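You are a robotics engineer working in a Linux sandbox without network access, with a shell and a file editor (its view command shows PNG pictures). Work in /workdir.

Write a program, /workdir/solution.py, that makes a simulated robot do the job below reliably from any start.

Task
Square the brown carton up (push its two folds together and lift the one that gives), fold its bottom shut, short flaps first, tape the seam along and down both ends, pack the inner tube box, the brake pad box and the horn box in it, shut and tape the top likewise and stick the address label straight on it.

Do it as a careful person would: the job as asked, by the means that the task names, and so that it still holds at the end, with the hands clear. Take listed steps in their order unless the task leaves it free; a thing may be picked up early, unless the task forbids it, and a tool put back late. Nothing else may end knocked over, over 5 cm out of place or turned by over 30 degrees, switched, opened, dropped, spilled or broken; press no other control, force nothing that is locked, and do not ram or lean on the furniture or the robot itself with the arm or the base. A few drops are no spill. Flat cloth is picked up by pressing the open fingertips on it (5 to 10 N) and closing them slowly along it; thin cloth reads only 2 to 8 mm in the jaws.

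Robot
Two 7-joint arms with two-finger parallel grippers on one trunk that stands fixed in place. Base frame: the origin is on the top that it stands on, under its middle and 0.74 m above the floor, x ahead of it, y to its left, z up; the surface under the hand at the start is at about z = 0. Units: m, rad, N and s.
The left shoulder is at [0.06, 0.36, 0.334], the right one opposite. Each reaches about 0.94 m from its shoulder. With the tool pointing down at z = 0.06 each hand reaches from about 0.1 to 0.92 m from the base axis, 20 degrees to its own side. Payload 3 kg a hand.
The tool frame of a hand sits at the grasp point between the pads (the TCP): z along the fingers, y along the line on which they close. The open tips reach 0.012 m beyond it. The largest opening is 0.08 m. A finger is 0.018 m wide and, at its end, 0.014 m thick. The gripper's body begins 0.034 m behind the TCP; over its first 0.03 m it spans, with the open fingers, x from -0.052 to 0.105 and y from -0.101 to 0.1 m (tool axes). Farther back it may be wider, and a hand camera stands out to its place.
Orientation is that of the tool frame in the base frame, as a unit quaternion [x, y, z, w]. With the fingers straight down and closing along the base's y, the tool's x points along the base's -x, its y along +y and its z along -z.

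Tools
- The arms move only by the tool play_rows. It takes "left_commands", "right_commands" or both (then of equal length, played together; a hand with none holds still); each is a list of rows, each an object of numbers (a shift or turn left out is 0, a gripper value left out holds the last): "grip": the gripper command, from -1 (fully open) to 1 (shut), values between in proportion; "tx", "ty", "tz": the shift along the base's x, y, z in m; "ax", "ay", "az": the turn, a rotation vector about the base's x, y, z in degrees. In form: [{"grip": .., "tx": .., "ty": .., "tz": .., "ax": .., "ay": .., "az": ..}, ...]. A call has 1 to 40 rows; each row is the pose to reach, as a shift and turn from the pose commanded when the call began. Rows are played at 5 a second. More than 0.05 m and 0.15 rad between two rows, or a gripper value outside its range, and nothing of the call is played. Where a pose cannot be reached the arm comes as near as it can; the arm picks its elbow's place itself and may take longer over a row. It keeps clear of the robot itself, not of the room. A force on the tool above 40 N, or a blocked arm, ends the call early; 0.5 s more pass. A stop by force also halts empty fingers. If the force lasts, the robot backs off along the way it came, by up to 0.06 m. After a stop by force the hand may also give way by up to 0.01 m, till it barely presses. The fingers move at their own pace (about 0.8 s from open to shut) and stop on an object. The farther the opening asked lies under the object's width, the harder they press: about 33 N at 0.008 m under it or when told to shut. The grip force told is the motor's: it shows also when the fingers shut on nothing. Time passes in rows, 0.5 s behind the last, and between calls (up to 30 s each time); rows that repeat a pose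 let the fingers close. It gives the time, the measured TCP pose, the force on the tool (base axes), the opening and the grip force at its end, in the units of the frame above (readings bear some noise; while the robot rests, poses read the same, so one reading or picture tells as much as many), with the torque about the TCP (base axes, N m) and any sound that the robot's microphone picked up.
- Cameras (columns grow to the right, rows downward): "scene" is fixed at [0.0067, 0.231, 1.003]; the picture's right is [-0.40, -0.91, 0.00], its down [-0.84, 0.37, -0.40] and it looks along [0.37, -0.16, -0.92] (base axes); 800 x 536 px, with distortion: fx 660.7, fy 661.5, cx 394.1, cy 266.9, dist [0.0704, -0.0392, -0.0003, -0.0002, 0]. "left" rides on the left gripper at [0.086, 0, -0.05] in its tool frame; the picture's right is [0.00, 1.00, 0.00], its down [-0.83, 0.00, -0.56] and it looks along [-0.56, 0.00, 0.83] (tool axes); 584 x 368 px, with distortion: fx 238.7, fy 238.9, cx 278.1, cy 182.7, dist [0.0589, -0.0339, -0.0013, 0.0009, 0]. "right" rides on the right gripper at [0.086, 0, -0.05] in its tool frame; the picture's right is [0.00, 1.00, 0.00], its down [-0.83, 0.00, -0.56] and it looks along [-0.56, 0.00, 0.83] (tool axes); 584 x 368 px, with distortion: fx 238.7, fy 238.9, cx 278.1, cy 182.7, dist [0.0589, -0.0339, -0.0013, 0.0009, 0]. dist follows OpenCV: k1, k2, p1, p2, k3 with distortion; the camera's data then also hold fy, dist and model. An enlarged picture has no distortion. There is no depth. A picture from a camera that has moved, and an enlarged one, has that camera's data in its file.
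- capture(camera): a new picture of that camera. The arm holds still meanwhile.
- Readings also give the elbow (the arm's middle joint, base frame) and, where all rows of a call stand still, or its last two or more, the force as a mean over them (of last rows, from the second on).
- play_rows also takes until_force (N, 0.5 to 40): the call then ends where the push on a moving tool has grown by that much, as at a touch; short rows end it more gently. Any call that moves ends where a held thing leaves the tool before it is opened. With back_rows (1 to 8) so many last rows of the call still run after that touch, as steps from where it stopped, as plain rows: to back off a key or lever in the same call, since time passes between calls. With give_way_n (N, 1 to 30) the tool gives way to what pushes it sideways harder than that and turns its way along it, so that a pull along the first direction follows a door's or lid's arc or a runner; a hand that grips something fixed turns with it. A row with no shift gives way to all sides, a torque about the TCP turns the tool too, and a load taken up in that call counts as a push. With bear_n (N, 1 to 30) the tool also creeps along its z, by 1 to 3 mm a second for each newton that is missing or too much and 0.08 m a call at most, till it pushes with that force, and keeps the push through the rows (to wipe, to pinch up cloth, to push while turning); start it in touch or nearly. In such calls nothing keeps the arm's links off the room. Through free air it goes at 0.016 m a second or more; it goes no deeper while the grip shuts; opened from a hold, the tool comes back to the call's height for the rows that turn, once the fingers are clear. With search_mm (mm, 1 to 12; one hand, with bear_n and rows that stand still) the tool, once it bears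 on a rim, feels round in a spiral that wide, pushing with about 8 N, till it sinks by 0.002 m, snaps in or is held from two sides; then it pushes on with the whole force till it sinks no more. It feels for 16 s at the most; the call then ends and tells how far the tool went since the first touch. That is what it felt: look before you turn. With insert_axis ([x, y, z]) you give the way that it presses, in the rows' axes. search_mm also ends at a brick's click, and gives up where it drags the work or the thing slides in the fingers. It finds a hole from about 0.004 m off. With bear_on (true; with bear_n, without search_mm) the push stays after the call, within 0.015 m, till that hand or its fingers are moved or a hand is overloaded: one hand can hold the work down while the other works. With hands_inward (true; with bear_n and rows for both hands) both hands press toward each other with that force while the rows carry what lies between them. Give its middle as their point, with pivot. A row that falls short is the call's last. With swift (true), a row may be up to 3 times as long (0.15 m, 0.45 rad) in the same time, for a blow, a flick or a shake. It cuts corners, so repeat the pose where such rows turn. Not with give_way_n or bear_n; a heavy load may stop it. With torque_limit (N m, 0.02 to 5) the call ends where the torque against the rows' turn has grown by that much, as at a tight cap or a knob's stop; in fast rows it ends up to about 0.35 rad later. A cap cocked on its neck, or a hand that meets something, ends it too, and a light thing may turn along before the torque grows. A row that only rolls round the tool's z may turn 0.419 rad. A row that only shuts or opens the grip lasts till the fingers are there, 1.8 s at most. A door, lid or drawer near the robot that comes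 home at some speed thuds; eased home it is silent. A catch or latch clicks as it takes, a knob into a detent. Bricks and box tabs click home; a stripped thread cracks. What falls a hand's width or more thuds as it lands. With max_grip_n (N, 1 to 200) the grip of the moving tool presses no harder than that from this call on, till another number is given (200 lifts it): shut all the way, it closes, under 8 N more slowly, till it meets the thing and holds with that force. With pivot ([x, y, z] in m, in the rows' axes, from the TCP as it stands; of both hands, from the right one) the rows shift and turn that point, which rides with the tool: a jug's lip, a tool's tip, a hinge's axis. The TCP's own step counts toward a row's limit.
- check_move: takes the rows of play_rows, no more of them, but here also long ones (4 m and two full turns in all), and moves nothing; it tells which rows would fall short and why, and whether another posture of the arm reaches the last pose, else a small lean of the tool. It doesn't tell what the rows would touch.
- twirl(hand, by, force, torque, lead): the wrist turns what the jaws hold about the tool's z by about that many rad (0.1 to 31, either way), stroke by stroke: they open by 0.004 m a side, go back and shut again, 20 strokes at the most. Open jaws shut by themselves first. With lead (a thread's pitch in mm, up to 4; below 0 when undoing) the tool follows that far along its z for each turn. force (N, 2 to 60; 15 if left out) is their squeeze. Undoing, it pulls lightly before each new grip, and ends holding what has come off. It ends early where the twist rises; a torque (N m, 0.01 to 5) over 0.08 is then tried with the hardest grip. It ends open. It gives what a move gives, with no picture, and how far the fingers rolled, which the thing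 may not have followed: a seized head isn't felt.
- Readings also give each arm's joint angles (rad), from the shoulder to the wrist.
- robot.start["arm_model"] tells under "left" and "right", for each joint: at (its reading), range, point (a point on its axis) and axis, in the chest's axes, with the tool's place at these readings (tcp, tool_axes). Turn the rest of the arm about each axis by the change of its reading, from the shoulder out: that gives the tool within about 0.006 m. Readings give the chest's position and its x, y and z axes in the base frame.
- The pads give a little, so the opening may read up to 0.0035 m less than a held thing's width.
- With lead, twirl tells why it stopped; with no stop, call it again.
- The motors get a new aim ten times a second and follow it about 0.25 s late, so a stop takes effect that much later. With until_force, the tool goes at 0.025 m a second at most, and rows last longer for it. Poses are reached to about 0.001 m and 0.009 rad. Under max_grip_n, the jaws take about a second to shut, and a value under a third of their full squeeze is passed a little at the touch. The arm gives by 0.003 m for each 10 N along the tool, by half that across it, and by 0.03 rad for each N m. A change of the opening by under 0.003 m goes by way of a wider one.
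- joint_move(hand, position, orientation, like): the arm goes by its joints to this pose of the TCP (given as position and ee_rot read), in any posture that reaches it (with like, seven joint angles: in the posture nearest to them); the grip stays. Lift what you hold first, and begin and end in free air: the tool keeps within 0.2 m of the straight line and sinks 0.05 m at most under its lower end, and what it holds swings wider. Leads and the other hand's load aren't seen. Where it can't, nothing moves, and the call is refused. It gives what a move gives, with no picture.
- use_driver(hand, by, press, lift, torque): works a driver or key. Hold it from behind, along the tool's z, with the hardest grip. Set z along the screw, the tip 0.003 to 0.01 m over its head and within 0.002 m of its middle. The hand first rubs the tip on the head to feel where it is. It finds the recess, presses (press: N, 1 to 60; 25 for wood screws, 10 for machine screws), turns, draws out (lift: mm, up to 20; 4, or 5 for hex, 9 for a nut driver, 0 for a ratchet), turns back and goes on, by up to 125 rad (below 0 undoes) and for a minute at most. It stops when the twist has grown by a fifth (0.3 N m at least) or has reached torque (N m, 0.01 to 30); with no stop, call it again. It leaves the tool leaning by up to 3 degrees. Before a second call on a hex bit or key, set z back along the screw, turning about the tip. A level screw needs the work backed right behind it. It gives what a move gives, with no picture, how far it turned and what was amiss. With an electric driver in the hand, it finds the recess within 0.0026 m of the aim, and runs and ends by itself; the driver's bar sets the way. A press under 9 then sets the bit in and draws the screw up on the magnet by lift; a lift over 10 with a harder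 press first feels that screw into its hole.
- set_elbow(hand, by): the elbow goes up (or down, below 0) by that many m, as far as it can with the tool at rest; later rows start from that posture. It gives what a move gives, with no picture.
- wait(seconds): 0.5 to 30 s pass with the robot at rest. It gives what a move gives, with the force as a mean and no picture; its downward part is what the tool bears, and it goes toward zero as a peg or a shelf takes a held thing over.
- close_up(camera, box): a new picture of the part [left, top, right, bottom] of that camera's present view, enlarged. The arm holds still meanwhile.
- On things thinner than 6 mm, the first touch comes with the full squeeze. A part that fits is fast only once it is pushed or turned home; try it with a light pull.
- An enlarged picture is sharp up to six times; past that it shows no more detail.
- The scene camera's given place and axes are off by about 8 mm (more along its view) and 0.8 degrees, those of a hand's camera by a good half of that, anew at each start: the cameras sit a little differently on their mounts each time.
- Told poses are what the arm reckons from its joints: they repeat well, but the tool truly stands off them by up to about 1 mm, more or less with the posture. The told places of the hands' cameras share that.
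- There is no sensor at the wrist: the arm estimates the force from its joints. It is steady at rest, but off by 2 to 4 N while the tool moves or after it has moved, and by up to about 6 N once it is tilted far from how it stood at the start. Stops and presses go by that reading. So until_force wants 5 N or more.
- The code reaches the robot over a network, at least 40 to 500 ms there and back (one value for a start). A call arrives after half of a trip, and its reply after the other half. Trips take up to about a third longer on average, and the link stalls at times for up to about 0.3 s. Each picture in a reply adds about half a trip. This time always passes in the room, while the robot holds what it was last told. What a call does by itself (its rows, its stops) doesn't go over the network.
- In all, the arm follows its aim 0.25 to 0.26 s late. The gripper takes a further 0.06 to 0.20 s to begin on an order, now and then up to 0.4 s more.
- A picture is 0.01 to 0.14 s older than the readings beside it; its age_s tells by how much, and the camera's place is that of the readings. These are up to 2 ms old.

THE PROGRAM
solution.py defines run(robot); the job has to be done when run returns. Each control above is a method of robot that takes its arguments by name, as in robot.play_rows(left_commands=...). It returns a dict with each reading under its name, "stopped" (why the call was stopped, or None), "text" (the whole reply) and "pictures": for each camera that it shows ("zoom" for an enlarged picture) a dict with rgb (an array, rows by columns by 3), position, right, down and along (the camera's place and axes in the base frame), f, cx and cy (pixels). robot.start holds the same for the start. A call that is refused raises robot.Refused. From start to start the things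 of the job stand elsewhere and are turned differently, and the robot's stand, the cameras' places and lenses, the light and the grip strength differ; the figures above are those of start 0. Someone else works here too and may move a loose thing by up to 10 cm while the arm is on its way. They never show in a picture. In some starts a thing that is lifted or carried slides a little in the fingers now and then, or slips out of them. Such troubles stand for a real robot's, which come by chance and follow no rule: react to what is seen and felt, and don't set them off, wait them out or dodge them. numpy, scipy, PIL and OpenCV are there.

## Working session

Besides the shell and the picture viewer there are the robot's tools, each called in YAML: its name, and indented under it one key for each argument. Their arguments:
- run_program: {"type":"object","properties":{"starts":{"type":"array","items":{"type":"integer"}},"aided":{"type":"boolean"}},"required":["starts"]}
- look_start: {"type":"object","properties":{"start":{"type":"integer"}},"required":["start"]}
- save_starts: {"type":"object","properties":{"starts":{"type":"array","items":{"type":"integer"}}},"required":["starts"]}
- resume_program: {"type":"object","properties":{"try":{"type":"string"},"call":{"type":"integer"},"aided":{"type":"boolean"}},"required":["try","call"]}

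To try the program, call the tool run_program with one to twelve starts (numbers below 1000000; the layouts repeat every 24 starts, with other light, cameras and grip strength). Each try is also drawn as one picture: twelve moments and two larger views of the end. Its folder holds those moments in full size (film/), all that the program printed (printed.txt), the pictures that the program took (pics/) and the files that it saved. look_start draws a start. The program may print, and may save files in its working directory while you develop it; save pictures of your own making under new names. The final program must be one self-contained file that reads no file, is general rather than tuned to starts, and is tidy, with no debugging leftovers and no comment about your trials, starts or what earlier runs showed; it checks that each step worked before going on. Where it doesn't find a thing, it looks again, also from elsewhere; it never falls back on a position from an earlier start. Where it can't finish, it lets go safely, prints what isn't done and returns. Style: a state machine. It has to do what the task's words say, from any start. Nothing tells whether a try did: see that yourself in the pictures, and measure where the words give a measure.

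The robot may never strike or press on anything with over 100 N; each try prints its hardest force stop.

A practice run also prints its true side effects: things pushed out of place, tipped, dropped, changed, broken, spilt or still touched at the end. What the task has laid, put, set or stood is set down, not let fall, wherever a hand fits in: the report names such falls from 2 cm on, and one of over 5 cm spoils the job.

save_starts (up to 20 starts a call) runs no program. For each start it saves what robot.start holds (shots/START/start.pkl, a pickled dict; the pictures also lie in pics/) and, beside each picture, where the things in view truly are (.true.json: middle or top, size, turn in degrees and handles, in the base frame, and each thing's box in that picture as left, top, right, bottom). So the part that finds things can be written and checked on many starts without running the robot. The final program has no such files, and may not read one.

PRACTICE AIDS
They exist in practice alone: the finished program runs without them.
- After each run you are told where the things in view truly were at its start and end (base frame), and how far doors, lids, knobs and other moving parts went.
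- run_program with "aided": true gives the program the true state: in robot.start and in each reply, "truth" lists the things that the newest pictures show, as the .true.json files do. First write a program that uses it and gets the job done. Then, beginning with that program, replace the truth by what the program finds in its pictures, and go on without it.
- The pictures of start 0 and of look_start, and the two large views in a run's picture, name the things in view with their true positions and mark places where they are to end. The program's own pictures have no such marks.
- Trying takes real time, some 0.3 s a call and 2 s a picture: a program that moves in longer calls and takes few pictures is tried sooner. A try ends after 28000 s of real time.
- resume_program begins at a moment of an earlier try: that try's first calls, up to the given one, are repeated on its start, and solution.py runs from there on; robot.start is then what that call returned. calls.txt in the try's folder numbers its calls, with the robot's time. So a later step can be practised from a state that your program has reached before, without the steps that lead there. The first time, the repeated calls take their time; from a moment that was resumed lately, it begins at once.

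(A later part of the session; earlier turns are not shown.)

```bash
cd /workdir && cat src/job.py
```

```text
SPOT = vec(0.274, 0, 0)
WORK_ZONE = np.stack(np.meshgrid(np.arange(0.15, 0.43, 0.02), np.arange(-0.225, 0.22, 0.02), 0.02), -1).reshape(-1, 3)
NOTHING = np.zeros((0, 3))
# The angles that the flaps are bent to, and those at which they come to rest.
SPREAD = {"long": (106, -53), "short": (120, -62)}
OVERFOLD = ((132, 68), (122, 59))
# The seconds for which a fold is held, so that its crease sets.
CREASING = 5
# The roller's press, which alone keeps the carton from following the tape while the left hand changes its hold.
ROLLER_PRESS = 16
# The state to go back to when one has failed, if not the same.
RETRY = {"square": "make_room", "tape": "fold_long", "check_tape": "fold_long"}
MOST_STEPS = 70


def room_to(blocks, points):
    return min(block.distance(points).min() for block in blocks)


def hand_points(plan):
    finger = np.concatenate([FINGER_SKIN, FINGER_SKIN @ MIRROR, HAND_SKIN])
    return np.concatenate([pose.p + finger @ pose.R.T for path in plan.values() for pose in path])


class Handler(Looker):
    """The ways of handling things that several steps share."""

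    def __init__(self, robot):
        super().__init__(robot)
        self.held, self.holding = {}, {}
        self.gun_home = self.handle_seen = None

    def begin(self, name, options, need=0.0, **limits):
        """Go to the start of the best plan for work on a thing, and make sure that the thing is still there."""
        plan = self.approach(options, need, **limits)
        self.confirm(name, list(plan))
        return plan

    def begin_on_carton(self, options, whole=False, **limits):
        instead = {"carton": self.carton.body() if whole else None}
        return self.begin("carton", options, -0.005, touching=("carton",), instead=instead, **limits)

    def follow(self, plan, *legs):
        """Play a plan in legs: the waypoint that each ends before, the length of its steps, the seconds to stay."""
        first = 1
        for last, step, *stay in legs:
            paths = {h: path[first:last] for h, path in plan.items() if path[first:last]}
            self.go(**paths, step=step, spin=min(0.13, 7 * step), hold=1)
            if stay:
                self.wait(*stay)
            first = last

    def expect(self, carton, *others):
        """Look whether the carton is now as expected, or like one of the others."""
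        self.note("carton", carton)
        return self.find("carton", others=others)

    def centre(self, spot=SPOT, within=0.012):
        """Shift the carton to the spot if it is not there."""
        carton = self.carton
        turned = carton.yaw + math.pi / 2
        if abs(carton.p[0] - spot[0]) > within or abs(carton.p[1] - spot[1]) > 0.025 or abs(turned) > 0.07:
            goal = carton.resting(spot, turn(Z, -turned) @ carton.R)
            self.follow(self.begin_on_carton(shift_plans(carton, goal)), (2, 0.02), (3, 0.006), (-1, 0.008), (None, 0.03))
            self.expect(goal)

    def grasp(self, hand, name, load, widths):
        self.grip(hand, SHUT)
        if not widths[0] < self.width(hand) < widths[1]:
            self.grip(hand, OPEN)
            raise Trouble("the fingers missed the " + name)
        thing, pose = self.things[name], self.aim[hand]
        self.held[hand], self.load[hand] = name, load
        self.holding[hand] = Pose((pose.p - thing.p) @ thing.R, thing.R.T @ pose.R)
        self.forget(name)

    def holds(self, hand):
        if self.width(hand) < 0.008:
            raise Trouble("the %s has slipped out" % self.held[hand])

    def release(self, hand, grip):
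        self.holds(hand)
        self.grip(hand, grip)
        self.load[hand] = []
        del self.held[hand]

    def pick_box(self, name, grasps, hands=HANDS):
        """Pick a box up; gives the hand."""
        thing = self.things[name]
        (hand, path), = self.begin(name, pick_plans(thing, grasps, hands), touching=(name,), tries=250, enough=0.015).items()
        self.go(**{hand: path[1:]}, step=0.015, hold=1)
        self.grasp(hand, name, BOX_LOAD, (0.024, 0.076))
        self.go(**{hand: [pose.moved(0) for pose in path[1::-1]]}, step=0.02)
        self.holds(hand)
        return hand

    def packable(self, name, thing, margin):
        """Whether a box that stands like this can be picked up when its turn comes, with the open carton at the spot."""
        instead = dict.fromkeys(list(PACKING)[:list(PACKING).index(name) + 1])
        if self.carton.end == 0:
            flaps = {kind: rest for kind, (_, rest) in SPREAD.items()}
            instead["carton"] = Carton(SPOT + 0.015 * Y, UPRIGHT).folded(**flaps).block()
        plans = pick_plans(thing, [(0, PACKING[name][3], 0)])
        return self.choose(plans, instead=instead, enough=margin + 0.001)[0] > margin

    def free_places(self, name, keep_clear):
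        """Places on the bare table for a box, the nearest first."""
        box = self.things[name]
        grid = np.stack(np.meshgrid(np.arange(0.12, 0.67, 0.025), np.arange(-0.7, 0.72, 0.025), box.p[2]), -1).reshape(-1, 3)
        for hand in HANDS:
            grid = grid[np.linalg.norm((grid - SHOULDER[hand])[:, :2], axis=1) > 0.25]
        for block in self.gun_home.blocks("gun").values():
            grid = grid[np.min([block.distance(grid + d * Y) for d in (0, 0.06, 0.12, 0.18)], 0) > 0.09]
        others = [block for key, block in self.blocks.items() if key not in ("leaflet", "carton")]
        for p in sorted(grid[self.blocks["leaflet"].distance(grid) > 0.13], key=lambda p: np.linalg.norm(p - box.p)):
            for yaw in (0, 90, 45, 135):
                place = box.placed(p, turn(Z, rad(yaw)))
                points = place.points()
                if place.block().distance(keep_clear).min() > 0.02 and room_to(others, points) > 0.045 and self.on_table(points):
                    yield place

    def set_box_down(self, hand, keep_clear):
        """Set the held box on a free place from which it can be packed; failing that, within the other hand's reach."""
        name, hold = self.held[hand], self.holding[hand]
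        for clear, suits in ((keep_clear, lambda place: self.packable(name, place, 0.018)),
                             (self.carton.points(), lambda place: self.ease(place, (other(hand),), 12) > 0.014)):
            for place in self.free_places(name, clear):
                poses = [hold.on(place.p + 0.001 * Z, turn(Z, end) @ place.R) for end in (0, math.pi)]
                room, plan, tracks = self.choose([{hand: lifted(hand, pose)[::-1] + [pose]} for pose in poses], enough=0.016)
                if room > 0.015 and suits(place):
                    self.enter(plan, tracks)
                    self.move(**{hand: plan[hand][1:]}, step=0.012, hold=1)
                    self.release(hand, OPEN)
                    self.note(name, place)
                    return self.go(**{hand: plan[hand][1::-1]}, step=0.02)
        raise Trouble("there is no free place for the " + name)

    def ease(self, box, hands, tries=60):
        """The room that these hands have to pick a box up."""
        own = {name: None for name in BOXES if self.things[name] is box}
        return self.choose(pick_plans(box, any_grasps(box), hands), instead=own, enough=0.015, tries=tries)[0]

    def move_box(self, names, keep_clear):
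        """Move the one of these boxes that is the easiest to get at."""
        name = max(names, key=lambda name: self.ease(self.things[name], HANDS))
        box = self.find(name, ("left",))
        hands = HANDS[:1] if self.ease(box, HANDS[:1], 24) > 0.014 else HANDS
        self.set_box_down(self.pick_box(name, any_grasps(box), hands), keep_clear)

    def gun_in_reach(self, gun, margin, idle=HOLDING):
        """Whether the right hand can pick the gun up from there while the left one holds the carton."""
        instead = {**gun.blocks("gun"), "carton": None}
        return self.choose([{"right": gun_path(gun)}], gun.solids, instead, margin + 0.001, idle=idle)[0] > margin

    def fetch_gun(self, hand):
        gun = self.things["gun"]
        path = self.begin("gun", [{hand: gun_path(gun)}], -0.005, touching=gun.solids)[hand]
        self.go(**{hand: path[1]}, step=0.02, hold=1)
        self.grasp(hand, "gun", GUN_LOAD, (0.012, 0.028))
        self.handle_seen = self.handle_width(hand, GRIP)
        self.go(**{hand: path[2]}, step=0.01)
        self.go(**{hand: path[3]}, step=0.02)
        self.holds(hand)

    def gun_places(self, keep_clear):
        """Free places for the gun that leave these points clear, those nearest to its first place first."""
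        shifts = itertools.product(np.arange(-0.024, 0.13, 0.012), np.arange(0.024, -0.25, -0.012))
        taken = np.concatenate([thing.points() for name, thing in self.things.items() if name != "gun"] + [keep_clear])
        for shift in sorted(shifts, key=np.linalg.norm):
            place = self.gun_home.varied((*shift, 0))
            if room_to(place.blocks("gun").values(), taken) > 0.012 and self.on_table(place.points()):
                yield place

    def at_home(self, gun, reach):
        middles = [thing.at(-0.14, 0.05, 0) for thing in (gun, self.gun_home)]
        return np.linalg.norm(middles[0] - middles[1]) < reach and abs(gun.yaw - self.gun_home.yaw) < 0.4

    def home_places(self):
        return list(itertools.takewhile(lambda place: self.at_home(place, 0.035), self.gun_places(NOTHING)))

    def lay_gun(self, hand, keep_clear=None):
        """Lay the gun down in its own place; failing that, or with points to keep clear, where it is easy to pick up."""
        easy = (place for place in self.gun_places(NOTHING if keep_clear is None else keep_clear)
                if self.gun_in_reach(place, 0.014, HOLDING if hand == "right" else PARKED))
        for group in (self.home_places() if keep_clear is None else [], easy, easy, easy):
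            places = list(itertools.islice(group, 25))
            plans = gun_down_plans(hand, places)
            room, plan, tracks = self.choose(plans, enough=0.012, tries=25)
            if room > 0.004:
                self.enter(plan, tracks)
                self.follow(plan, (2, 0.02))
                self.move(**{hand: plan[hand][2]}, step=0.006, hold=1)
                self.release(hand, OPEN)
                self.note("gun", places[plans.index(plan)])
                return self.go(**{hand: plan[hand][3]})
        raise Trouble("there is no free place for the gun")

    def park_gun(self, keep_clear):
        """Where the gun lies too near the right arm's base, the left hand first brings it within reach."""
        hand = "right" if self.gun_in_reach(self.find("gun", ("right",)), 0.004, PARKED) else "left"
        self.fetch_gun(hand)
        self.lay_gun(hand, keep_clear if hand == "right" else NOTHING)

    def pull_in(self, plans_for, **limits):
        """Shift the carton toward the robot if the leaflet leaves no room for the plans that come next."""
        cartons = [self.carton] + [self.carton.resting(x * X, self.carton.R) for x in (0.262, 0.25) if x < self.carton.p[0]]
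        rooms = [self.choose(plans_for(carton), instead={"carton": None}, enough=0.01, **limits)[0] for carton in cartons]
        if np.argmax(rooms):
            self.centre(cartons[np.argmax(rooms)].p, 0.004)

    def hold_carton(self):
        """The left hand holds the carton down behind the gun."""
        u, plans = self.carton.along, []
        for tilt, camera in itertools.product((0, 15), (u, -u)):
            press = touch(self.carton.top(-0.06), Z, lean(-u, tilt, camera), OPEN)
            plans.append({"left": [raised(press, height) for height in (0.07, 0.01, -0.004)]})
        self.follow(self.approach(plans, -0.005, instead={"carton": self.carton.body()}), (2, 0.02), (3, 0.007))

    def lift(self, hand, height=0.09):
        self.busy.discard(hand)
        return self.move(**{hand: self.aim[hand].moved(height * Z)}, step=0.02)


class Job(Handler):
    """The state machine: each state does one step, checks it and gives the name of the next."""

    def __init__(self, robot):
        super().__init__(robot)
        self.to_pack = list(PACKING)
        self.lost = []
        self.stuck = None

    def survey(self):
        self.blocks = {"leaflet": solid((0.53, -0.4, 0), (0.75, 0.3, 0.27)), "things": solid((0, -0.6, 0), (0.65, 0.8, 0.1))}
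        self.go(**{h: self.aim[h].moved(max(0.01, 0.38 - self.aim[h].p[2]) * Z, OPEN) for h in HANDS})
        self.survey_table()
        self.gun_home = self.things["gun"]
        return "make_room"

    def squaring_places(self):
        """Places for the flat carton, the cheapest first, each with a plan, the points to be clear and what is on them."""
        carton, movable = self.carton, {"gun": 0.5, **dict.fromkeys(BOXES, 0.12)}
        places = [carton.resting((x, y, 0), LYING) for x in (0.33, 0.315, 0.345, 0.3)
                  for y in np.arange(-0.18, 0.17, 0.015)]
        places += [carton] * bool(0.3 < carton.p[0] < 0.37 and abs(carton.yaw + math.pi / 2) < 0.12)
        crowding = {name for name in movable if room_to(self.things[name].blocks(name).values(), WORK_ZONE) < 0.004}
        crowding |= {name for name in BOXES if not self.packable(name, self.things[name], 0.006)}
        crowding |= set() if self.gun_in_reach(self.things["gun"], 0.009) else {"gun"}
        found = []
        for place in places:
            dragged = [stage.points() for stage in carton.between(place, 3)[1:] if place is not carton]
            for cost, shift, plan in square_plans(place):
                points = np.concatenate([hand_points({h: path[2:-2:2] for h, path in plan.items()}),
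                                         overfolded(place, shift).points()] + dragged)
                blocking = crowding | {name for name, thing in self.things.items()
                                       if name != "carton" and room_to(thing.blocks(name).values(), points) < 0.007}
                if all(name in movable for name in blocking):
                    cost += sum(movable[name] for name in blocking) + 0.5 * abs(place.p[1] + 0.08 - shift)
                    cost += (place is not carton) * (0.1 + 0.5 * np.linalg.norm(place.p - carton.p))
                    found.append((cost + abs(place.p[0] - 0.335), place, plan, points, sorted(blocking)))
        return [entry[1:] for entry in sorted(found, key=lambda entry: entry[0])]

    def make_room(self):
        """Move what is in the way, and bring the flat carton to where both folds can be reached."""
        if self.carton.corner > 10:
            return "square"
        for place, plan, points, blocking in self.squaring_places():
            gone = {key: None for name in blocking + ["carton"] for key in self.things[name].blocks(name)}
            keep_clear = np.concatenate([points, WORK_ZONE])
            if self.choose([plan], instead=gone)[0] > 0.008 and ("gun" not in blocking or any(self.gun_places(keep_clear))):
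                break
        else:
            raise Trouble("there is no room to square the carton up")
        boxes = [name for name in blocking if name in BOXES]
        if boxes:
            self.move_box(boxes, keep_clear)
        elif blocking:
            self.park_gun(keep_clear)
        elif place is not self.carton:
            plan = self.begin_on_carton(drag_plans(self.carton, place), tries=200)
            self.follow(plan, (2, 0.025), (3, 0.004), (5, 0.008), (6, 0.025))
            if np.linalg.norm(self.expect(place, self.carton).p - place.p) > 0.015:
                raise Trouble("the flat carton did not follow the fingers")
            return "square"
        return "make_room" if blocking else "square"

    def square(self):
        carton = self.carton
        others = [block for name, block in self.blocks.items() if name != "carton"]
        options = sorted(square_plans(carton), key=lambda o: o[0] + 0.5 * abs(carton.p[1] + 0.08 - o[1]))
        options = [option for option in options if room_to(others, overfolded(carton, option[1]).points()) > 0.002]
        plan = self.begin_on_carton([plan for _, _, plan in options], enough=0.015)
        shift = next(shift for _, shift, option in options if option is plan)
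        self.follow(plan, (2, 0.03), (3, 0.01), (4, 0.003))
        if min(self.force("left") @ -carton.along, self.force("right") @ carton.along) < 3 and carton.corner < 10:
            raise Trouble("the fingers missed the folds")
        lifted = len(plan["left"])
        self.follow({h: path[3:] for h, path in plan.items()}, (lifted - 4, 0.006), (lifted - 3, 0.03),
                    (lifted + 1, 0.006, CREASING), (None, 0.015))
        middle = carton.p + (shift - 0.08 * math.cos(rad(carton.corner))) * carton.along
        others = [Carton(middle + 0.08 * math.cos(rad(a)) * carton.along, carton.R, a) for a in (FLAT, 20, 45, 65)]
        if self.expect(Carton(middle, carton.R, 86), *others).corner < 78:
            raise Trouble("the carton did not stay square")
        return "invert"

    def quarter_turn(self, R, places, leans):
        start = self.carton
        options = [(goal, plan) for goal in (start.resting(x * X, R) for x in places)
                   for plan in turn_plans(start, goal, leans)]
        plan = self.begin_on_carton([plan for _, plan in options], tries=20, enough=0.02)
        self.follow(plan, (2, 0.02), (3, 0.006), (4, 0.01), (-6, 0.02), (-2, 0.007), (-1, 0.008), (None, 0.03))
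        self.turned(next(goal for goal, option in options if option is plan), start)

    def turned(self, goal, start):
        if abs(self.expect(goal, start).R[2] @ goal.R[2]) < 0.9:
            raise Trouble("the carton did not turn over")

    def invert(self):
        if not self.carton.standing:
            self.quarter_turn(INVERTED, SPOT[:1], (0, 10, 20, -10))
        return "spread_long"

    def spread(self, kind):
        till, rest = SPREAD[kind]
        plan = self.begin_on_carton(spread_plans(self.carton, kind, till), whole=True)
        self.follow(plan, (2, 0.02), (9, 0.005, CREASING), (None, 0.015))
        if self.expect(self.carton.folded(**{kind: rest}), self.carton).pair(kind).max() > rest + 15:
            raise Trouble("the %s flaps did not stay open" % kind)

    def spread_long(self):
        self.centre()
        self.spread("long")
        return "spread_short" if self.carton.end and self.to_pack else "fold_short"

    def spread_short(self):
        self.centre()
        self.spread("short")
        return "pack"

    def fold_short(self):
        till, rest = OVERFOLD[self.carton.end]
        plan = self.begin_on_carton(short_plans(self.carton, till), whole=True)
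        self.follow(plan, (2, 0.02), (-2, 0.005, CREASING), (None, 0.02))
        if self.expect(self.carton.folded(short=rest), self.carton).pair("short").min() < 40:
            raise Trouble("the short flaps did not stay in")
        return "fold_long"

    def fold_long(self):
        self.centre()
        self.pull_in(lambda carton: [{"right": sum(tape_legs(carton).values(), [])}])
        carton = self.carton
        limits = dict(touching=("carton",), instead={"carton": carton.body()})
        gun_ways = [self.choose([{"right": path}], GUN.solids, limits["instead"], shared=7, idle=HOLDING)[2]
                    for path in (gun_path(self.things["gun"]), sum(tape_legs(carton).values(), []))]
        if not all(gun_ways):
            raise Trouble("the gun is out of reach")
        later = {"left": swept("right", np.concatenate([way["right"][:10] for way in gun_ways]), GUN_LOAD)}
        near = self.choose(near_plans(carton), later=later, **limits)[2]
        plan = self.begin_on_carton(far_plans(carton), whole=True, later={"right": near and swept("left", near["left"])})
        self.follow(plan, (2, 0.01), (11, 0.004), (None, 0.025))
        self.busy = {"right"}
        plan = self.approach(near_plans(carton), -0.005, later=later, **limits)
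        self.follow(plan, (2, 0.02), (-3, 0.004), (-1, 0.01), (None, 0.003))
        self.note("carton", carton.folded(short=90, long=90))
        self.busy = {"left"}
        self.go(right=self.aim["right"].moved(0.08 * Z + 0.04 * X), step=0.02)
        if self.find("carton", ("right",), [carton.folded(short=90)]).pair("long").min() < 75:
            raise Trouble("the long flaps did not close")
        return "tape"

    def tape(self):
        self.find("gun", ("right",))
        self.fetch_gun("right")
        legs = tape_legs(self.carton)
        self.approach([{"right": sum(legs.values(), [])}], -0.015, shared=7, instead={"carton": self.carton.body()})
        droop = 0.8 * (1 - self.handle_seen / max(self.handle_width("right", GRIP), 0.001))
        if abs(droop) > 0.25:
            raise Trouble("the gun has turned in the fingers")
        grip = Pose(GRIP.p, turn(Y, -droop) @ GRIP.R)
        legs = tape_legs(self.carton, grip)
        self.go(right=legs["come"], step=0.02, hold=3)
        free, self.heard = self.force("right"), ""
        for deeper in (0, 0.002, 0.004, 0.006):
            if "rip" not in self.heard:
                self.go(right=legs["stick"][0].moved(deeper * self.carton.along), step=0.005, hold=3)
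        self.go(right=legs["climb"], step=0.008, hold=3)
        if "rip" not in self.heard:
            raise Trouble("the tape did not take hold")
        for _ in range(3):
            excess = self.force("right")[2] - free[2] - ROLLER_PRESS
            if abs(excess) > 4:
                grip.p[0] -= excess / 4500
                legs = tape_legs(self.carton, grip)
                self.go(right=legs["climb"][-1], hold=3)
        self.busy = {"right"}
        self.lift("left")
        self.park("left")
        self.go(right=legs["cross"], step=0.01, spin=0.05, hold=2)
        self.hold_carton()
        self.go(right=legs["descend"], step=0.006, spin=0.05, hold=1)
        self.go(right=legs["cut"], step=0.008, spin=0.04, hold=1)
        if "snap" not in self.heard:
            raise Trouble("the tape was not cut")
        self.go(right=legs["leave"], left=self.aim["left"].moved(0.08 * Z), step=0.02)
        self.busy = set()
        self.lay_gun("right", None if self.carton.end else WORK_ZONE)
        return "check_tape"

    def check_tape(self):
        if self.find("carton").pair("long").min() < 75:
            raise Trouble("the flaps have come open")
        self.note("carton", self.carton.folded(short=90, long=90))
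        if not all(self.taped(hand) for hand in HANDS):
            raise Trouble("the tape does not cover the seam and both ends")
        return "label" if self.carton.end else "lay_down"

    def lay_down(self):
        if self.carton.standing and not self.carton.end:
            self.centre()
            self.quarter_turn(ON_BACK, (0.29, 0.31), (70, 80, 60))
        return "stand_up"

    def stand_up(self):
        if self.carton.standing:
            return "spread_long" if self.carton.end else "lay_down"
        self.pull_in(lambda carton: tip_plans(carton, carton.resting(SPOT, UPRIGHT)))
        start, goal = self.carton, self.carton.resting(SPOT, UPRIGHT)
        self.follow(self.begin_on_carton(tip_plans(start, goal)), (3, 0.015), (-2, 0.01), (None, 0.025))
        self.turned(goal, start)
        return "spread_long"

    def pack(self):
        name = self.to_pack[0]
        if not self.packable(name, self.find(name, ("left",)), 0.003):
            self.move_box([name], WORK_ZONE)
            return "pack"
        hand = self.pick_box(name, [(0, PACKING[name][3], 0)])
        plan = self.begin("carton", pack_plans(self.carton, name, self.things[name], hand), -0.005, instead={"carton": None})
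        self.follow(plan, (2, 0.025), (3, 0.01))
        self.release(hand, gap(self.width(hand) + 0.01))
        self.go(**{hand: plan[hand][1]}, step=0.01)
        self.go(**{hand: plan[hand][0]})
        self.find("carton")
        if not self.in_carton(name):
            raise Trouble("the %s is not in the carton" % name)
        self.to_pack.pop(0)
        return "pack" if self.to_pack else "fold_short"

    def label(self):
        label = self.find("label", ("left",))
        plan = self.begin("label", scoop_plans(label), -0.005, touching=("feeder",), enough=0.015, tries=16)
        hand, = plan
        self.follow(plan, (2, 0.02), (8, 0.004), (9, 0.005), (None, 0.02))
        self.load[hand] = [(0, 0, z, 0.04) for z in (0.03, 0.08)]
        carton = self.carton
        plan = self.approach(lay_plans(carton, hand), -0.005, touching=("carton",), instead={"carton": carton.body()}, tries=20)
        self.follow(plan, (5, 0.005), (6, 0.02), (10, 0.005), (None, 0.02))
        self.load[hand] = []
        across = (plan[hand][0].p - carton.p) @ carton.across
        self.stuck = self.find_stuck(LABEL.placed(carton.top(0, across, 0.001), turn(Z, carton.yaw + math.pi / 2)))
        return "press_label"

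    def press_label(self):
        label = self.stuck
        plan = self.approach(press_plans(label), -0.005, touching=("carton",))
        self.follow(plan, (2, 0.02), (-1, 0.006), (None, 0.03))
        skew = math.degrees(self.find_stuck(label).yaw - self.find("carton").yaw) - 90
        if abs(skew) > 8:
            print("The label is %.0f degrees off straight." % abs(skew))
        return "put_back"

    def put_back(self):
        """Bring the gun back to its own place, from which the carton may have to give way."""
        if self.at_home(self.find("gun", ("right",)), 0.043):
            return "finish"
        self.centre(vec(0.29, max(self.gun_home.at(-0.187, 0.0335, 0)[1] + 0.27, self.carton.p[1]), 0))
        self.forget("gun")
        hand = max(HANDS[::-1], key=lambda h: min(self.choose(gun_down_plans(h, places), enough=0.008, tries=25)[0]
                                                  for places in (self.home_places(), [self.things["gun"]])))
        self.note("gun", self.things["gun"])
        self.fetch_gun(hand)
        self.lay_gun(hand)
        if not self.at_home(self.find("gun", ("right",)), 0.043):
            raise Trouble("the gun is not back in its place")
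        return "finish"

    def finish(self):
        for hand in HANDS:
            self.park(hand)
        return "done"

    def recover(self):
        """Get the hands clear, look for what they have lost, put down what they hold, and look at the carton anew."""
        for hand in HANDS:
            if hand in self.held and self.width(hand) < 0.008:
                name, pose = self.held.pop(hand), self.pose(hand)
                thing, R = self.things[name], pose.R @ self.holding[hand].R.T
                p = pose.p - R @ self.holding[hand].p
                self.note(name, thing.placed((*p[:2], thing.p[2]), turn(Z, math.atan2(R[1, 0], R[0, 0]))))
                self.lost.append(name)
            if hand not in self.held:
                self.load[hand] = []
                self.grip(hand, gap(self.width(hand) + 0.02))
        self.busy = set()
        self.move(**{h: self.aim[h].moved(0.09 * Z * (self.aim[h].p[2] < 0.4)) for h in HANDS}, step=0.02)
        for hand, name in list(self.held.items()):
            if name == "gun":
                self.lay_gun(hand, WORK_ZONE)
            else:
                self.set_box_down(hand, WORK_ZONE)
        while self.lost:
            name = self.lost.pop()
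            self.find(name, others=self.things[name].mishaps())
        if self.things:
            self.find("carton", others=self.carton.mishaps())

    def step(self, state):
        return getattr(self, state)()

    def run(self, state="survey"):
        failures, shaken = collections.Counter(), False
        for _ in range(MOST_STEPS):
            try:
                if shaken:
                    self.recover()
                state, shaken = self.step(state), False
            except (Trouble, self.robot.Refused) as trouble:
                print("%s: %s" % (state, trouble))
                failures[state] += 1
                if failures[state] > 3:
                    break
                state, shaken = RETRY.get(state, state), True
            if state == "done":
                return
        with contextlib.suppress(Trouble, self.robot.Refused):
            self.recover()
        print("Not done: the step %s and those after it." % state)


def run(robot):
    Job(robot).run()
```

```bash
cd /workdir && cat src/plans.py src/things.py
```

```text
def leaning(tip, out, tilt, camera=1):
    """Shut fingers that lean toward out, their inner edge at tip; the camera is on the outer side or (-1) the inner."""
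    R = lean(out, tilt, camera * out)
    return Pose(tip - R @ vec(-0.009 * camera, 0, 0.012), R, SHUT)


def touch(point, normal, R, grip=SHUT):
    """Fingers with axes R that touch a face, the middle of their tips over point."""
    return Pose(point + normal * (np.abs(normal @ R) @ (0.009, 0.014, 0)) - 0.012 * R[:, 2], R, grip)


def raised(pose, height):
    return pose.moved(height * Z, pose.grip)


def drag_plans(start, goal):
    """Open fingertips press on the flat carton and shift it."""
    stages, plans = start.between(goal, 3), []
    for along, across, tilt, way in itertools.product((0, 0.07, -0.07), (0, 0.07), (0, 20), range(0, 360, 45)):
        press = touch(vec(along, across, 0.004 - start.p[2]), Z, lean(heading(way), tilt, -heading(way)), OPEN)
        poses = [press.on(stage.p, stage.R) for stage in stages]
        plans += [{hand: [raised(poses[0], 0.07), raised(poses[0], 0.015)] + poses + [raised(poses[-1], 0.07)]}
                  for hand in HANDS]
    return plans


def square_plan(carton, shift, across):
    """The fingers push the folds together and the right one lifts its fold, on to where the carton will stay square."""
    along = carton.along
    fold = carton.p * (1, 1, 0) - (0.115 + 0.08 * math.cos(rad(carton.corner))) * along + across * carton.across

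    def stage(corner, press, over=0.0):
        c, s = math.cos(rad(corner)), math.sin(rad(corner))
        foot = fold + shift * (1 - max(c, 0)) * along
        height = np.interp(corner, (40, 50, 60, 70), (0.0035, 0.004, 0.008, 0.016))
        wall = max(0, height - 0.006) * c / s - CARD * s * (corner > 45)
        return (leaning(foot + (press + wall) * along + height * Z, -along, np.interp(corner, (40, 75), (8, 32))),
                leaning(foot + (0.23 + 0.16 * c - press) * along + (0.003 + over + 0.16 * s) * Z, along, 8, -1))

    start = max(FLAT, carton.corner)
    rising = [stage(start, -0.01)] + [stage(a, np.interp(a, (12, 35), (0.007, 0.002)))
                                      for a in (start, 6, 12, 20, 30, 40, 50, 60, 70, 80, 90, 96) if a >= start]
    left, right = map(list, zip(*rising))
    left += [left[-1].moved(-0.01 * along), left[-1].moved(0.14 * (Z - along))]
    right += [stage(100, 0, -0.001)[1]] * 2 + [stage(a, 0, (a - 110) * 1e-4)[1] for a in (110, 120, 128, 133.5)]
    right += [stage(a, -0.003, 0.008)[1] for a in (125, 110, 95, 80)]
    return {"left": [raised(left[0], 0.1), raised(left[0], 0.02)] + left,
            "right": [raised(right[0], 0.1), raised(right[0], 0.02)] + right + [right[-1].moved(0.04 * (along + Z))]}


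def square_plans(carton):
    """Each with its cost and with how far the carton goes to the right meanwhile."""
    return [(cost, shift, square_plan(carton, shift, x - carton.p[0])) for shift in (0, 0.06, 0.12)
            for x, cost in ((0.365, 0), (0.35, 0.03), (0.336, 0.12)) if abs(x - carton.p[0]) < 0.038]


def overfolded(carton, shift):
    return Carton(carton.p + (shift - 0.08 * math.cos(rad(carton.corner)) - 0.056) * carton.along, carton.R, 134)


def clamp_plan(stages, turned, point, up, tilt):
    """Both hands clamp the end walls and take the carton through stages, themselves turning as the stages in turned."""
    start, goal, plan = stages[0], stages[-1], {}
    point = point + X * point[2] / math.tan(rad(start.corner))
    for hand, out in zip(HANDS, (-X, X)):
        R = tool(-out * math.sin(rad(tilt)) - up * math.cos(rad(tilt)), out)
        poses = [Pose(stage.at(*point + (HALF[0] - 0.003) * out) - like.R @ R @ vec(-0.009, 0, 0.012), like.R @ R, SHUT)
                 for stage, like in zip(stages, turned)]
        first, last = poses[0].moved(start.R @ out * 0.02, SHUT), poses[-1].moved(goal.R @ out * 0.015, SHUT)
        plan[hand] = [raised(first, 0.06), first] + poses + [last, raised(last, 0.06)]
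    return plan


def shift_plans(start, goal):
    """The hands lean far enough to stay clear of upright flaps, or else meet no more than the short ones."""
    stages = start.between(goal, 3)
    return [clamp_plan(stages, stages, np.round(start.R[2] + start.R[0]) * (0, 0.022, across),
                       start.R.T @ turn(-start.along, rad(away)) @ Z, tilt)
            for tilt, across, away in ((42, 0.05, 30), (42, 0.05, 50), (42, 0.03, 10), (30, 0.02, 10))]


def turn_plans(start, goal, leans):
    """A quarter turn: the hands turn only a part of the way, and the carton rolls through the rest between them."""
    back = -unit(goal.R @ start.R[2] * (1, 1, 0))
    landing = [goal.rolled(back, angle) for angle in (25, 17, 8, 0)]
    air = [start] + start.between(landing[0], 5, 0.015)
    return [clamp_plan(air + landing, air + landing[:1] * 4, np.round(start.R[2] + goal.R[2]) * (0, height, 0.05),
                       start.R.T @ turn(-start.along, rad(away)) @ Z, tilt)
            for away in leans for tilt in (20, 25, 18) for height in (0.025, 0.015)]


def tip_plans(start, goal):
    """One hand takes the upper long flap of the lying carton between its fingers and tips the carton upright."""
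    point = vec(0, HINGE["long"][1] + FLAP - 0.018, HINGE["long"][0])
    rolling = [start.rolled(-start.R[:, 1], angle) for angle in np.linspace(0, 45, 5)]
    plans = []
    for hand, camera in itertools.product(HANDS[::-1], (1, -1)):
        R = tool(-Y, camera * X)
        first = Pose(start.at(*point), rolling[-1].R @ R, gap(0.06))
        near = first.moved(0.04 * start.R[:, 1], first.grip)
        poses = [raised(near, 0.05), near, first]
        poses += [Pose(stage.at(*point), first.R, gap(0.01 + 0.036 * math.sin(rad(45 - 11.25 * k))))
                  for k, stage in enumerate(rolling)]
        poses += [Pose(stage.at(*point), stage.R @ R, SHUT) for stage in rolling[-1].between(goal, 5, 0.001)]
        plans.append({hand: poses + [poses[-1].moved(0, gap(0.03)), poses[-1].moved(0.07 * Z, gap(0.03))]})
    return plans


def on_flap(hinge, out, angle, reach, R, face=1):
    """Fingers on a flap's outer face (or -1, its inner one), reach from the hinge, with the flap folded in by angle."""
    c, s = math.cos(rad(angle)), math.sin(rad(angle))
    normal, way = face * (out * c + Z * s), Z * c - out * s
    if normal @ R[:, 2] > 0:
        side = unit(normal - R[:, 2] * (normal @ R[:, 2]))
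        return touch(hinge + FLAP * way + (FLAP - reach) * R[:, 2] + CARD / 2 * side, side, R)
    return touch(hinge + reach * way + CARD / 2 * normal, normal, R)


def spread_plans(carton, kind, till):
    """Both hands bend a pair of flaps outward."""
    u, v = carton.along, carton.across
    if kind == "short":
        ways = [[(out, lean(unit(tilt * out + away * v), math.hypot(tilt, away), out), 0) for out in (-u, u)]
                for tilt, away in ((15, 0), (15, 10), (10, 20))]
    else:
        ways = [[(-v, lean(-v, tilt, -v), along * u), (v, lean(v, 25, v), along * u)][::order]
                for order, along, tilt in itertools.product((1, -1), (0, 0.025, -0.025), (12, 5))]
    first, plans = max(carton.pair(kind).max(), 0) + 10, []
    for way in ways:
        arcs = [[on_flap(carton.hinge(kind, out) + shift, out, a, 0.06, R, -1)
                 for a in (first, 0, -20, -40, -60, -80, -95, -till)] for out, R, shift in way]
        plans.append({hand: [raised(arc[0], 0.06)] + arc + [arc[-3], arc[-4], raised(arc[-5], 0.05)]
                      for hand, arc in zip(HANDS, arcs)})
    return plans


def short_plans(carton, till):
    """Both hands fold the short flaps in, and on past level so that they stay down."""
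    first = min(carton.pair("short").min(), 0) - 6
    angles = [first] + [a for a in (-45, -30, -15, 0, 20, 40, 60, 75, 90, 105, 115) if a > first + 5] + [till]
    plans = []
    for ends in itertools.product(((15, 0), (0, 15), (10, 25)), ((15, 0), (15, 6), (10, 10))):
        plan = {}
        for hand, out in zip(HANDS, (-carton.along, carton.along)):
            arc = []
            for a in angles:
                tilt, away = (np.interp(a, (-60, 0), pair) for pair in zip(*ends))
                R = tool(-Z - math.tan(rad(tilt)) * out - math.tan(rad(away)) * carton.across, out)
                arc.append(on_flap(carton.hinge("short", out), out, a, np.interp(a, (-20, 20, 90), (0.06, 0.054, 0.036)), R))
            entry = arc[0].moved(0.01 * out, SHUT)
            plan[hand] = [raised(entry, 0.07), entry] + arc + [arc[-4], raised(arc[-4], 0.13)]
        plans.append(plan)
    return plans


def long_arc(carton, out, along, back, tilts, camera):
    """The way of fingers that close a long flap, leaning more and more toward back."""
    hinge = carton.hinge("long", out) + along * carton.along
    first = np.clip(carton.angle(out) - 20, -85, -50)
    arc = [on_flap(hinge, out, a, np.interp(a, (0, 60), (0.066, 0.054)),
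                   lean(back, np.interp(a, (-20, 70), tilts), camera * back))
           for a in (first, -45, -25, 0, 20, 40, 60, 75, 88)]
    arc[0] = arc[0].moved(0.014 * out + 0.01 * Z, SHUT)
    return [raised(arc[0], 0.06)] + arc


def far_plans(carton):
    """The left hand holds both short flaps down while the right one closes the far long flap over them."""
    v = carton.across
    press = Pose(carton.top(0, -0.055, -0.005), lean(-v, 10, -v), OPEN)
    left = [raised(press, height) for height in (0.1, 0, 0, 0, 0, 0, 0, 0.01, 0.01, 0.02, 0.02, 0.11)]
    plans = []
    for tilt, aside, along in itertools.product((10, -4), (25, 50), (-0.06, -0.04)):
        far = long_arc(carton, v, along, turn(Z, rad(aside)) @ v, (tilt, 50), 1)
        plans.append({"left": left, "right": far[:1] + far[:-1] + [raised(far[-1], -0.012)] * 2})
    return plans


# The left arm's posture as it holds the long flaps shut.
HOLDING = vec(-0.77, -0.15, 2.05, 2.39, -0.59, 0.92, -0.92)


def near_plans(carton):
    """The left hand closes the near long flap and then holds both, a finger on each."""
    v = carton.across
    plans = []
    for aside, along, tilts in itertools.product((30, 50), (0.055, 0.075), ((-15, 35), (-15, 25), (-4, 25))):
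        near = long_arc(carton, -v, along, turn(Z, rad(aside)) @ -v, tilts, -1)
        plans.append({"left": near + [near[-1].moved(d, OPEN) for d in (0, 0.033 * v, 0.033 * v - 0.0075 * Z)]})
    return plans


# The hand on the gun's handle, in the gun's frame, and balls that cover the gun in the hand's.
GRIP = Pose((-0.187, 0.0335, 0.002), lean(X, 12, -X))
GUN_LOAD = [(*GRIP.R.T @ (vec(x, y, 0) - GRIP.p), radius) for x, y, radius in
            ((0, 0, 0.03), (-0.04, 0.025, 0.035), (-0.103, 0.06, 0.06), (-0.22, 0.0335, 0.022), (-0.25, 0.0335, 0.022),
             (-0.28, 0.0335, 0.022))]
# The roller's way, in legs: along the seam, over the carton's top, and the handle's angle to the way of travel.
TAPING = {"come": [(-0.161, 0.06, 95), (-0.151, -0.05, 95)],
          "stick": [(-0.125, -0.05, 95)],
          "climb": [(-0.125, 0, 95), (-0.129, 0.01, 95), (-0.119, 0.009, 92), (-0.08, 0.007, 92)],
          "cross": [(-0.04, 0.007, 88), (0, 0.007, 80), (0.04, 0.007, 68), (0.08, 0.007, 55), (0.105, 0.007, 44)],
          "descend": [(0.119, 0.008, 38), (0.13, 0.008, 34), (0.137, 0.002, 30), (0.137, -0.012, 28),
                      (0.127, -0.012, 28), (0.127, -0.055, 28)],
          "cut": [(0.127, -0.055, 48), (0.13, -0.055, 56)],
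          "leave": [(0.16, -0.055, 56), (0.18, 0.03, 56)]}


def gun_pose(carton, grip, along, over, angle):
    handle = carton.along * math.cos(rad(angle)) + Z * math.sin(rad(angle))
    R = np.column_stack([-handle, np.cross(handle, carton.across), carton.across])
    return grip.on(carton.top(along, 0, over), R)


def tape_legs(carton, grip=GRIP):
    return {leg: [gun_pose(carton, grip, *stage) for stage in stages] for leg, stages in TAPING.items()}


def gun_path(gun):
    """From over the gun, down onto its handle, and up with it."""
    grasp = GRIP.on(gun.p, gun.R)
    return [grasp.moved(-0.07 * grasp.R[:, 2], OPEN), grasp.moved(0, OPEN), grasp.moved(0.03 * Z),
            grasp.moved(0.1 * Z + 0.04 * X)]


def gun_down_plans(hand, places):
    return [{hand: [pose.moved(0) for pose in gun_path(place)[::-1]]} for place in places]


# How each box goes in: along and across the seam, its roll, the hand's pitch, and the height of its middle.
PACKING = {"inner tube box": (-0.06, 0.007, -25, 18, 0.047), "brake pad box": (0.005, 0.005, 2, 15, 0.032),
           "horn box": (0.058, -0.009, 17, 6, 0.045)}
BOX_LOAD = [(x, 0, 0.022, 0.036) for x in (-0.025, 0.025)]


def box_grasp(thing, yaw, pitch, roll=0):
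    """The hand on a box, turned by yaw from its length, leaning by pitch with the camera up and by roll to the side."""
    x = turn(Z, rad(yaw)) @ thing.R[:, 0]
    depth = 0.003 + 0.0005 * abs(roll)
    return Pose(thing.p + Z * (thing.p[2] - depth), turn(x, rad(roll)) @ lean(-x, pitch, x), OPEN)


def lifted(hand, grasp):
    """Up from a grasp, and a little away from the arm's base where that is near."""
    out = (grasp.p - SHOULDER[hand]) * (1, 1, 0)
    return [raised(grasp, 0.05), grasp.moved(0.1 * Z + unit(out) * np.clip(0.3 - np.linalg.norm(out), 0, 0.05), grasp.grip)]


def pick_plans(thing, grasps, hands=HANDS):
    """Plans to pick a box up, from both ends, for each grasp (yaw, pitch, roll)."""
    poses = [box_grasp(thing, yaw + end, pitch, roll) for yaw, pitch, roll in grasps for end in (0, 180)]
    return [{hand: lifted(hand, pose)[::-1] + [pose]} for pose in poses for hand in hands]


def any_grasps(thing):
    """The grasps by which a box can be carried, the squarest first."""
    grasps = list(itertools.product((0, 20, -20), (0, 20, -20, 40, -40), (0, 12, -12)))
    if thing.block().size[0] < 0.072:
        grasps += [(90, pitch, 0) for pitch in (0, 20, -20, 40, -40)]
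    return sorted(grasps, key=lambda g: min(abs(g[0]), 30) + abs(g[1]) / 3 + 2 * abs(g[2]))


def pack_plans(carton, name, box, hand):
    along, across, roll, pitch, height = PACKING[name]
    rolled = turn(-carton.across, rad(roll))
    plans = []
    for x in (carton.across, -carton.across):
        middle = carton.p * (1, 1, 0) + along * carton.along + across * x + (height + box.p[2] - BOXES[name].p[2]) * Z
        pose = Pose(middle + rolled @ Z * (box.p[2] - 0.003), rolled @ lean(-x, pitch, x))
        plans.append({hand: [raised(pose, 0.17), raised(pose, 0.05), pose]})
    return plans


def scoop_plans(label):
    """The lower finger lifts the label's free end into line with the fingers, and they close on it."""
    way, plans = label.R[:, 1], []
    end = label.at(0, -0.057, 0)
    for slope, camera in itertools.product(map(rad, (60, 55, 65, 70)), (1, -1)):
        down, over = way * math.cos(slope) - Z * math.sin(slope), way * math.sin(slope) + Z * math.cos(slope)
        R = tool(down, camera * np.cross(Z, way))
        stages = [(end - 0.012 * way - 0.004 * Z, 0.06), (end - 0.003 * way - 0.004 * Z, 0.06)]
        stages += [(end + 0.038 * (way * (1 - math.cos(a)) + Z * math.sin(a)), width)
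                   for a, width in zip(np.linspace(0, slope, 5), (0.06, 0.06, 0.05, 0.02, 0))]
        poses = [Pose(point + 0.002 * down + width / 2 * over, R, gap(width)) for point, width in stages]
        poses = [raised(poses[0], 0.05)] + poses + [raised(poses[-1], 0.03), raised(poses[-1], 0.11)]
        plans += [{hand: poses} for hand in HANDS]
    return plans


def lay_plans(carton, hand):
    """The hand lays the label down from its far end on, and lets go once the other one presses that end."""
    u, slope, plans = carton.along * np.sign(SHOULDER[hand][1]), rad(55), []
    down, over = u * math.cos(slope) - Z * math.sin(slope), u * math.sin(slope) + Z * math.cos(slope)
    for across, camera, tilt, side in itertools.product((0.04, -0.04), (1, -1), (20, 35), (1, -1)):
        end = carton.top(0, across) + 0.065 * u
        tips = [end - 0.1 * down + height * Z for height in (0.06, 0.02, 0)]
        tips += [end - (0.1 - bent + bent * math.sin(slope) / slope) * u + bent * (1 - math.cos(slope)) / slope * Z
                 for bent in (0.1, 0.045)]
        laying = [Pose(tip - 0.012 * down, tool(down, camera * carton.across)) for tip in tips]
        laying += [laying[-1]] * 2 + [laying[-1].moved(d, gap(0.02)) for d in (
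            0.01 * over, 0.01 * over - 0.015 * u, 0.01 * over - 0.04 * u + 0.01 * Z, 0.06 * Z - 0.05 * u)]
        press = touch(end - 0.02 * u, Z, lean(u, tilt, side * u))
        away = press.moved(0.09 * Z + 0.05 * u, SHUT)
        ways = {hand: laying, other(hand): [away] * 5 + [raised(press, 0.02)] + [raised(press, -0.003)] * 5 + [away]}
        plans.append({h: ways[h] for h in HANDS})
    return plans


def press_plans(label):
    """Two fingertips press the label down, from one end to the other."""
    plans = []
    for hand, tilt, camera in itertools.product(HANDS[::-1], (0, 15), (1, -1)):
        way = label.R[:, 1] * np.sign(label.R[1, 1] * SHOULDER[hand][1])
        presses = [touch(label.p + along * way, Z, lean(way, tilt, camera * way), gap(0.034))
                   for along in np.linspace(0.046, -0.046, 5) * -np.sign(way[1])]
        plans.append({hand: [raised(presses[0], 0.06)] + [raised(press, height) for press in presses
                                                          for height in (0.008, -0.003, -0.003, 0.008)]
                      + [raised(presses[-1], 0.06)]})
    return plans


# The carton: half its outer length, height and width, its flaps' length, and how far out and up they are hinged.
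HALF = vec(0.119, 0.053, 0.084)
FLAP, CARD = 0.0815, 0.004
HINGE = {"short": (0.117, 0.047), "long": (0.082, 0.051)}
SIDES = np.array([X, Z, -X, -Z])
FLAT = 2.0
# The carton's axes as it lies at first, stands on its top, lies on its back and stands on its bottom.
LYING, INVERTED, ON_BACK, UPRIGHT = (turn(Z, rad(-90)) @ turn(X, rad(a)) for a in (0, -90, 0, 90))


class Carton(Thing):
    """The carton: its middle, its axes (along, toward its top, across), the angle in its corners and those of its flaps.

    flaps[end][side] is 0 in line with the wall and 90 shut; end 0 is the bottom, and the sides go as in SIDES.
    """

    def __init__(self, p, R, corner=90.0, flaps=np.zeros((2, 4))):
        self.corner, self.flaps = corner, np.array(flaps, float)
        slant = vec(math.cos(rad(corner)), 0, math.sin(rad(corner)))
        parts = []
        for side, sign in enumerate((1, 1, -1, -1)):
            middle, along, half = (0.08 * sign * slant, X, 0.115) if side % 2 else (0.115 * sign * X, slant, 0.08)
            out = np.cross(along, Y) * sign * (1 if side % 2 else -1)
            height = HINGE["long" if side % 2 else "short"][1]
            wall = cuboid((-half - 0.001, 0, -height), (half + 0.001, CARD, height))
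            parts.append(middle + wall @ np.array([along, out, Y]))
            for up, angle in zip((-Y, Y), np.radians(self.flaps[:, side])):
                way = up * math.cos(angle) - out * math.sin(angle)
                plate = cuboid((0.002 - half, -CARD / 2, 0), (half - 0.002, CARD / 2, FLAP))
                parts.append(middle + out * CARD / 2 + up * height + plate @ np.array([along, np.cross(along, way), way]))
        super().__init__(parts, "brown", None, p, R)
        self.p[2] -= self.corners()[:, 2].min()
        self.end, self.standing = int(self.R[2, 1] > 0), abs(self.R[2, 1]) > 0.5
        self.slack = vec(0.05, 0.05, 0.5, 0.1 if corner < 4 else 3, *[8 if self.standing else 0.5] * 4)

    def varied(self, change):
        flaps = self.flaps.copy()
        flaps[self.end] += change[4:]
        return Carton(self.p + vec(*change[:2], 0), turn(Z, change[2]) @ self.R, self.corner + change[3], flaps)

    @property
    def along(self):
        """The way of the seam, toward the robot's right."""
        return self.R[:, 0]

    @property
    def across(self):
        """The level way across the seam, away from the robot."""
        return np.cross(Z, self.along)

    def top(self, along=0.0, across=0.0, over=0.0):
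        return self.p + along * self.along + across * self.across + (HALF[1] + over) * Z

    def hinge(self, kind, out):
        return self.p + out * HINGE[kind][0] + Z * HINGE[kind][1]

    def angle(self, out):
        """The angle of the upper flap on the side out."""
        return self.flaps[self.end, (SIDES @ self.R.T @ out).argmax()]

    def pair(self, kind):
        return self.flaps[self.end, int(kind == "long")::2]

    def folded(self, **angles):
        """The carton with its upper short or long flaps at these angles."""
        flaps = self.flaps.copy()
        for kind, angle in angles.items():
            flaps[self.end, int(kind == "long")::2] = angle
        return Carton(self.p, self.R, self.corner, flaps)

    def body(self):
        """Its walls as a block, short of their rim."""
        return Block(self.p - 0.02 * Z, self.R, 2 * HALF)

    def resting(self, p, R, lift=0.0):
        """The carton at p and turned to R, with its lowest corner this high over the table."""
        new = Carton(p, R, self.corner, self.flaps)
        new.p[2] += lift
        return new

    def rolled(self, way, angle):
        """The carton tipped by angle degrees toward way, over its lowest edge on that side."""
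        block = self.block()
        edge = block.p * (1, 1, 0) + way * (np.abs(way @ block.R) @ block.size / 2)
        R = turn(np.cross(Z, way), rad(angle))
        return self.placed(edge + R @ (self.p - edge), R @ self.R)

    def mishaps(self):
        if self.standing or self.corner > 78:
            return [self.resting(self.p, turn(self.along, rad(angle)) @ self.R) for angle in (90, -90)]
        return [Carton(self.p, self.R, corner) for corner in (FLAT, 20, 45, 65, 86)]

    def between(self, goal, count, lift=0.0):
        """Stages from here to goal, both included, with the lowest corner this high over the table."""
        stages = [Pose(self.p, self.R).toward(Pose(goal.p, goal.R), t) for t in np.linspace(0, 1, count)]
        return [self.resting(stage.p, stage.R, lift) for stage in stages]


def disc(x, y, radius, z):
    angles = np.arange(12) * math.pi / 6
    return np.column_stack([x + radius * np.cos(angles), y + radius * np.sin(angles), np.full(12, z)])


def solid(low, high):
    return Block((vec(*low) + high) / 2, np.eye(3), vec(*high) - low)


class Box(Thing):
    def __init__(self, size, colour):
        super().__init__([cuboid(-vec(*size) / 2, vec(*size) / 2)], colour, "not table", Z * size[2] / 2)
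        self.size = size

    def mishaps(self):
        long, middle, short = sorted(self.size, reverse=True)
        boxes = [Box(size, self.colour) for size in ((long, middle, short), (long, short, middle), (middle, short, long))]
        return [box.placed((*self.p[:2], box.p[2]), self.R) for box in boxes]


BOXES = {"inner tube box": Box((0.105, 0.052, 0.05), "green"), "brake pad box": Box((0.07, 0.046, 0.03), "red"),
         "horn box": Box((0.075, 0.055, 0.045), "blue")}

# The tape gun lies on its side; its frame sits in the roller, with x along the handle. Its hub and handle are red.
GUN = Thing([disc(-0.103, 0.06, 0.038, 0.025), cuboid((-0.293, 0.023, -0.015), (-0.168, 0.0438, 0.015))], "red",
            p=0.029 * Z)
GUN.solids = {"gun roll": solid((-0.156, 0.007, -0.029), (-0.05, 0.113, 0.029)),
              "gun head": solid((-0.06, -0.012, -0.029), (0.013, 0.05, 0.029)),
              "gun handle": solid((-0.295, 0.02, -0.029), (-0.15, 0.047, 0.016))}

# The label's near end (-y) overhangs its feeder.
LABEL = Thing([cuboid((-0.038, -0.057, 0), (0.038, 0.057, 0.0002))], "white", p=0.0755 * Z)
LABEL.solids = {"feeder": solid((-0.06, -0.036, -0.0755), (0.06, 0.085, 0))}

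# The leaflet leans back; the lower part of its face is enough to place it.
LEAFLET = Thing([np.array([(x, -0.095 + 0.608 * z, z) for x in (a, a + 0.042) for z in (0, 0.06)])
                 for a in np.arange(-0.21, 0.2, 0.042)], "white", "not table")
LEAFLET.beside = [(x, -0.11, 0) for x in np.linspace(-0.2, 0.2, 30)] + [(x, -0.08, 0.025) for x in (-0.23, 0.23)] * 6
LEAFLET.solids = {"leaflet": Block((0, 0.03, 0.102), turn(X, rad(58.7)), (0.43, 0.31, 0.1))}
```

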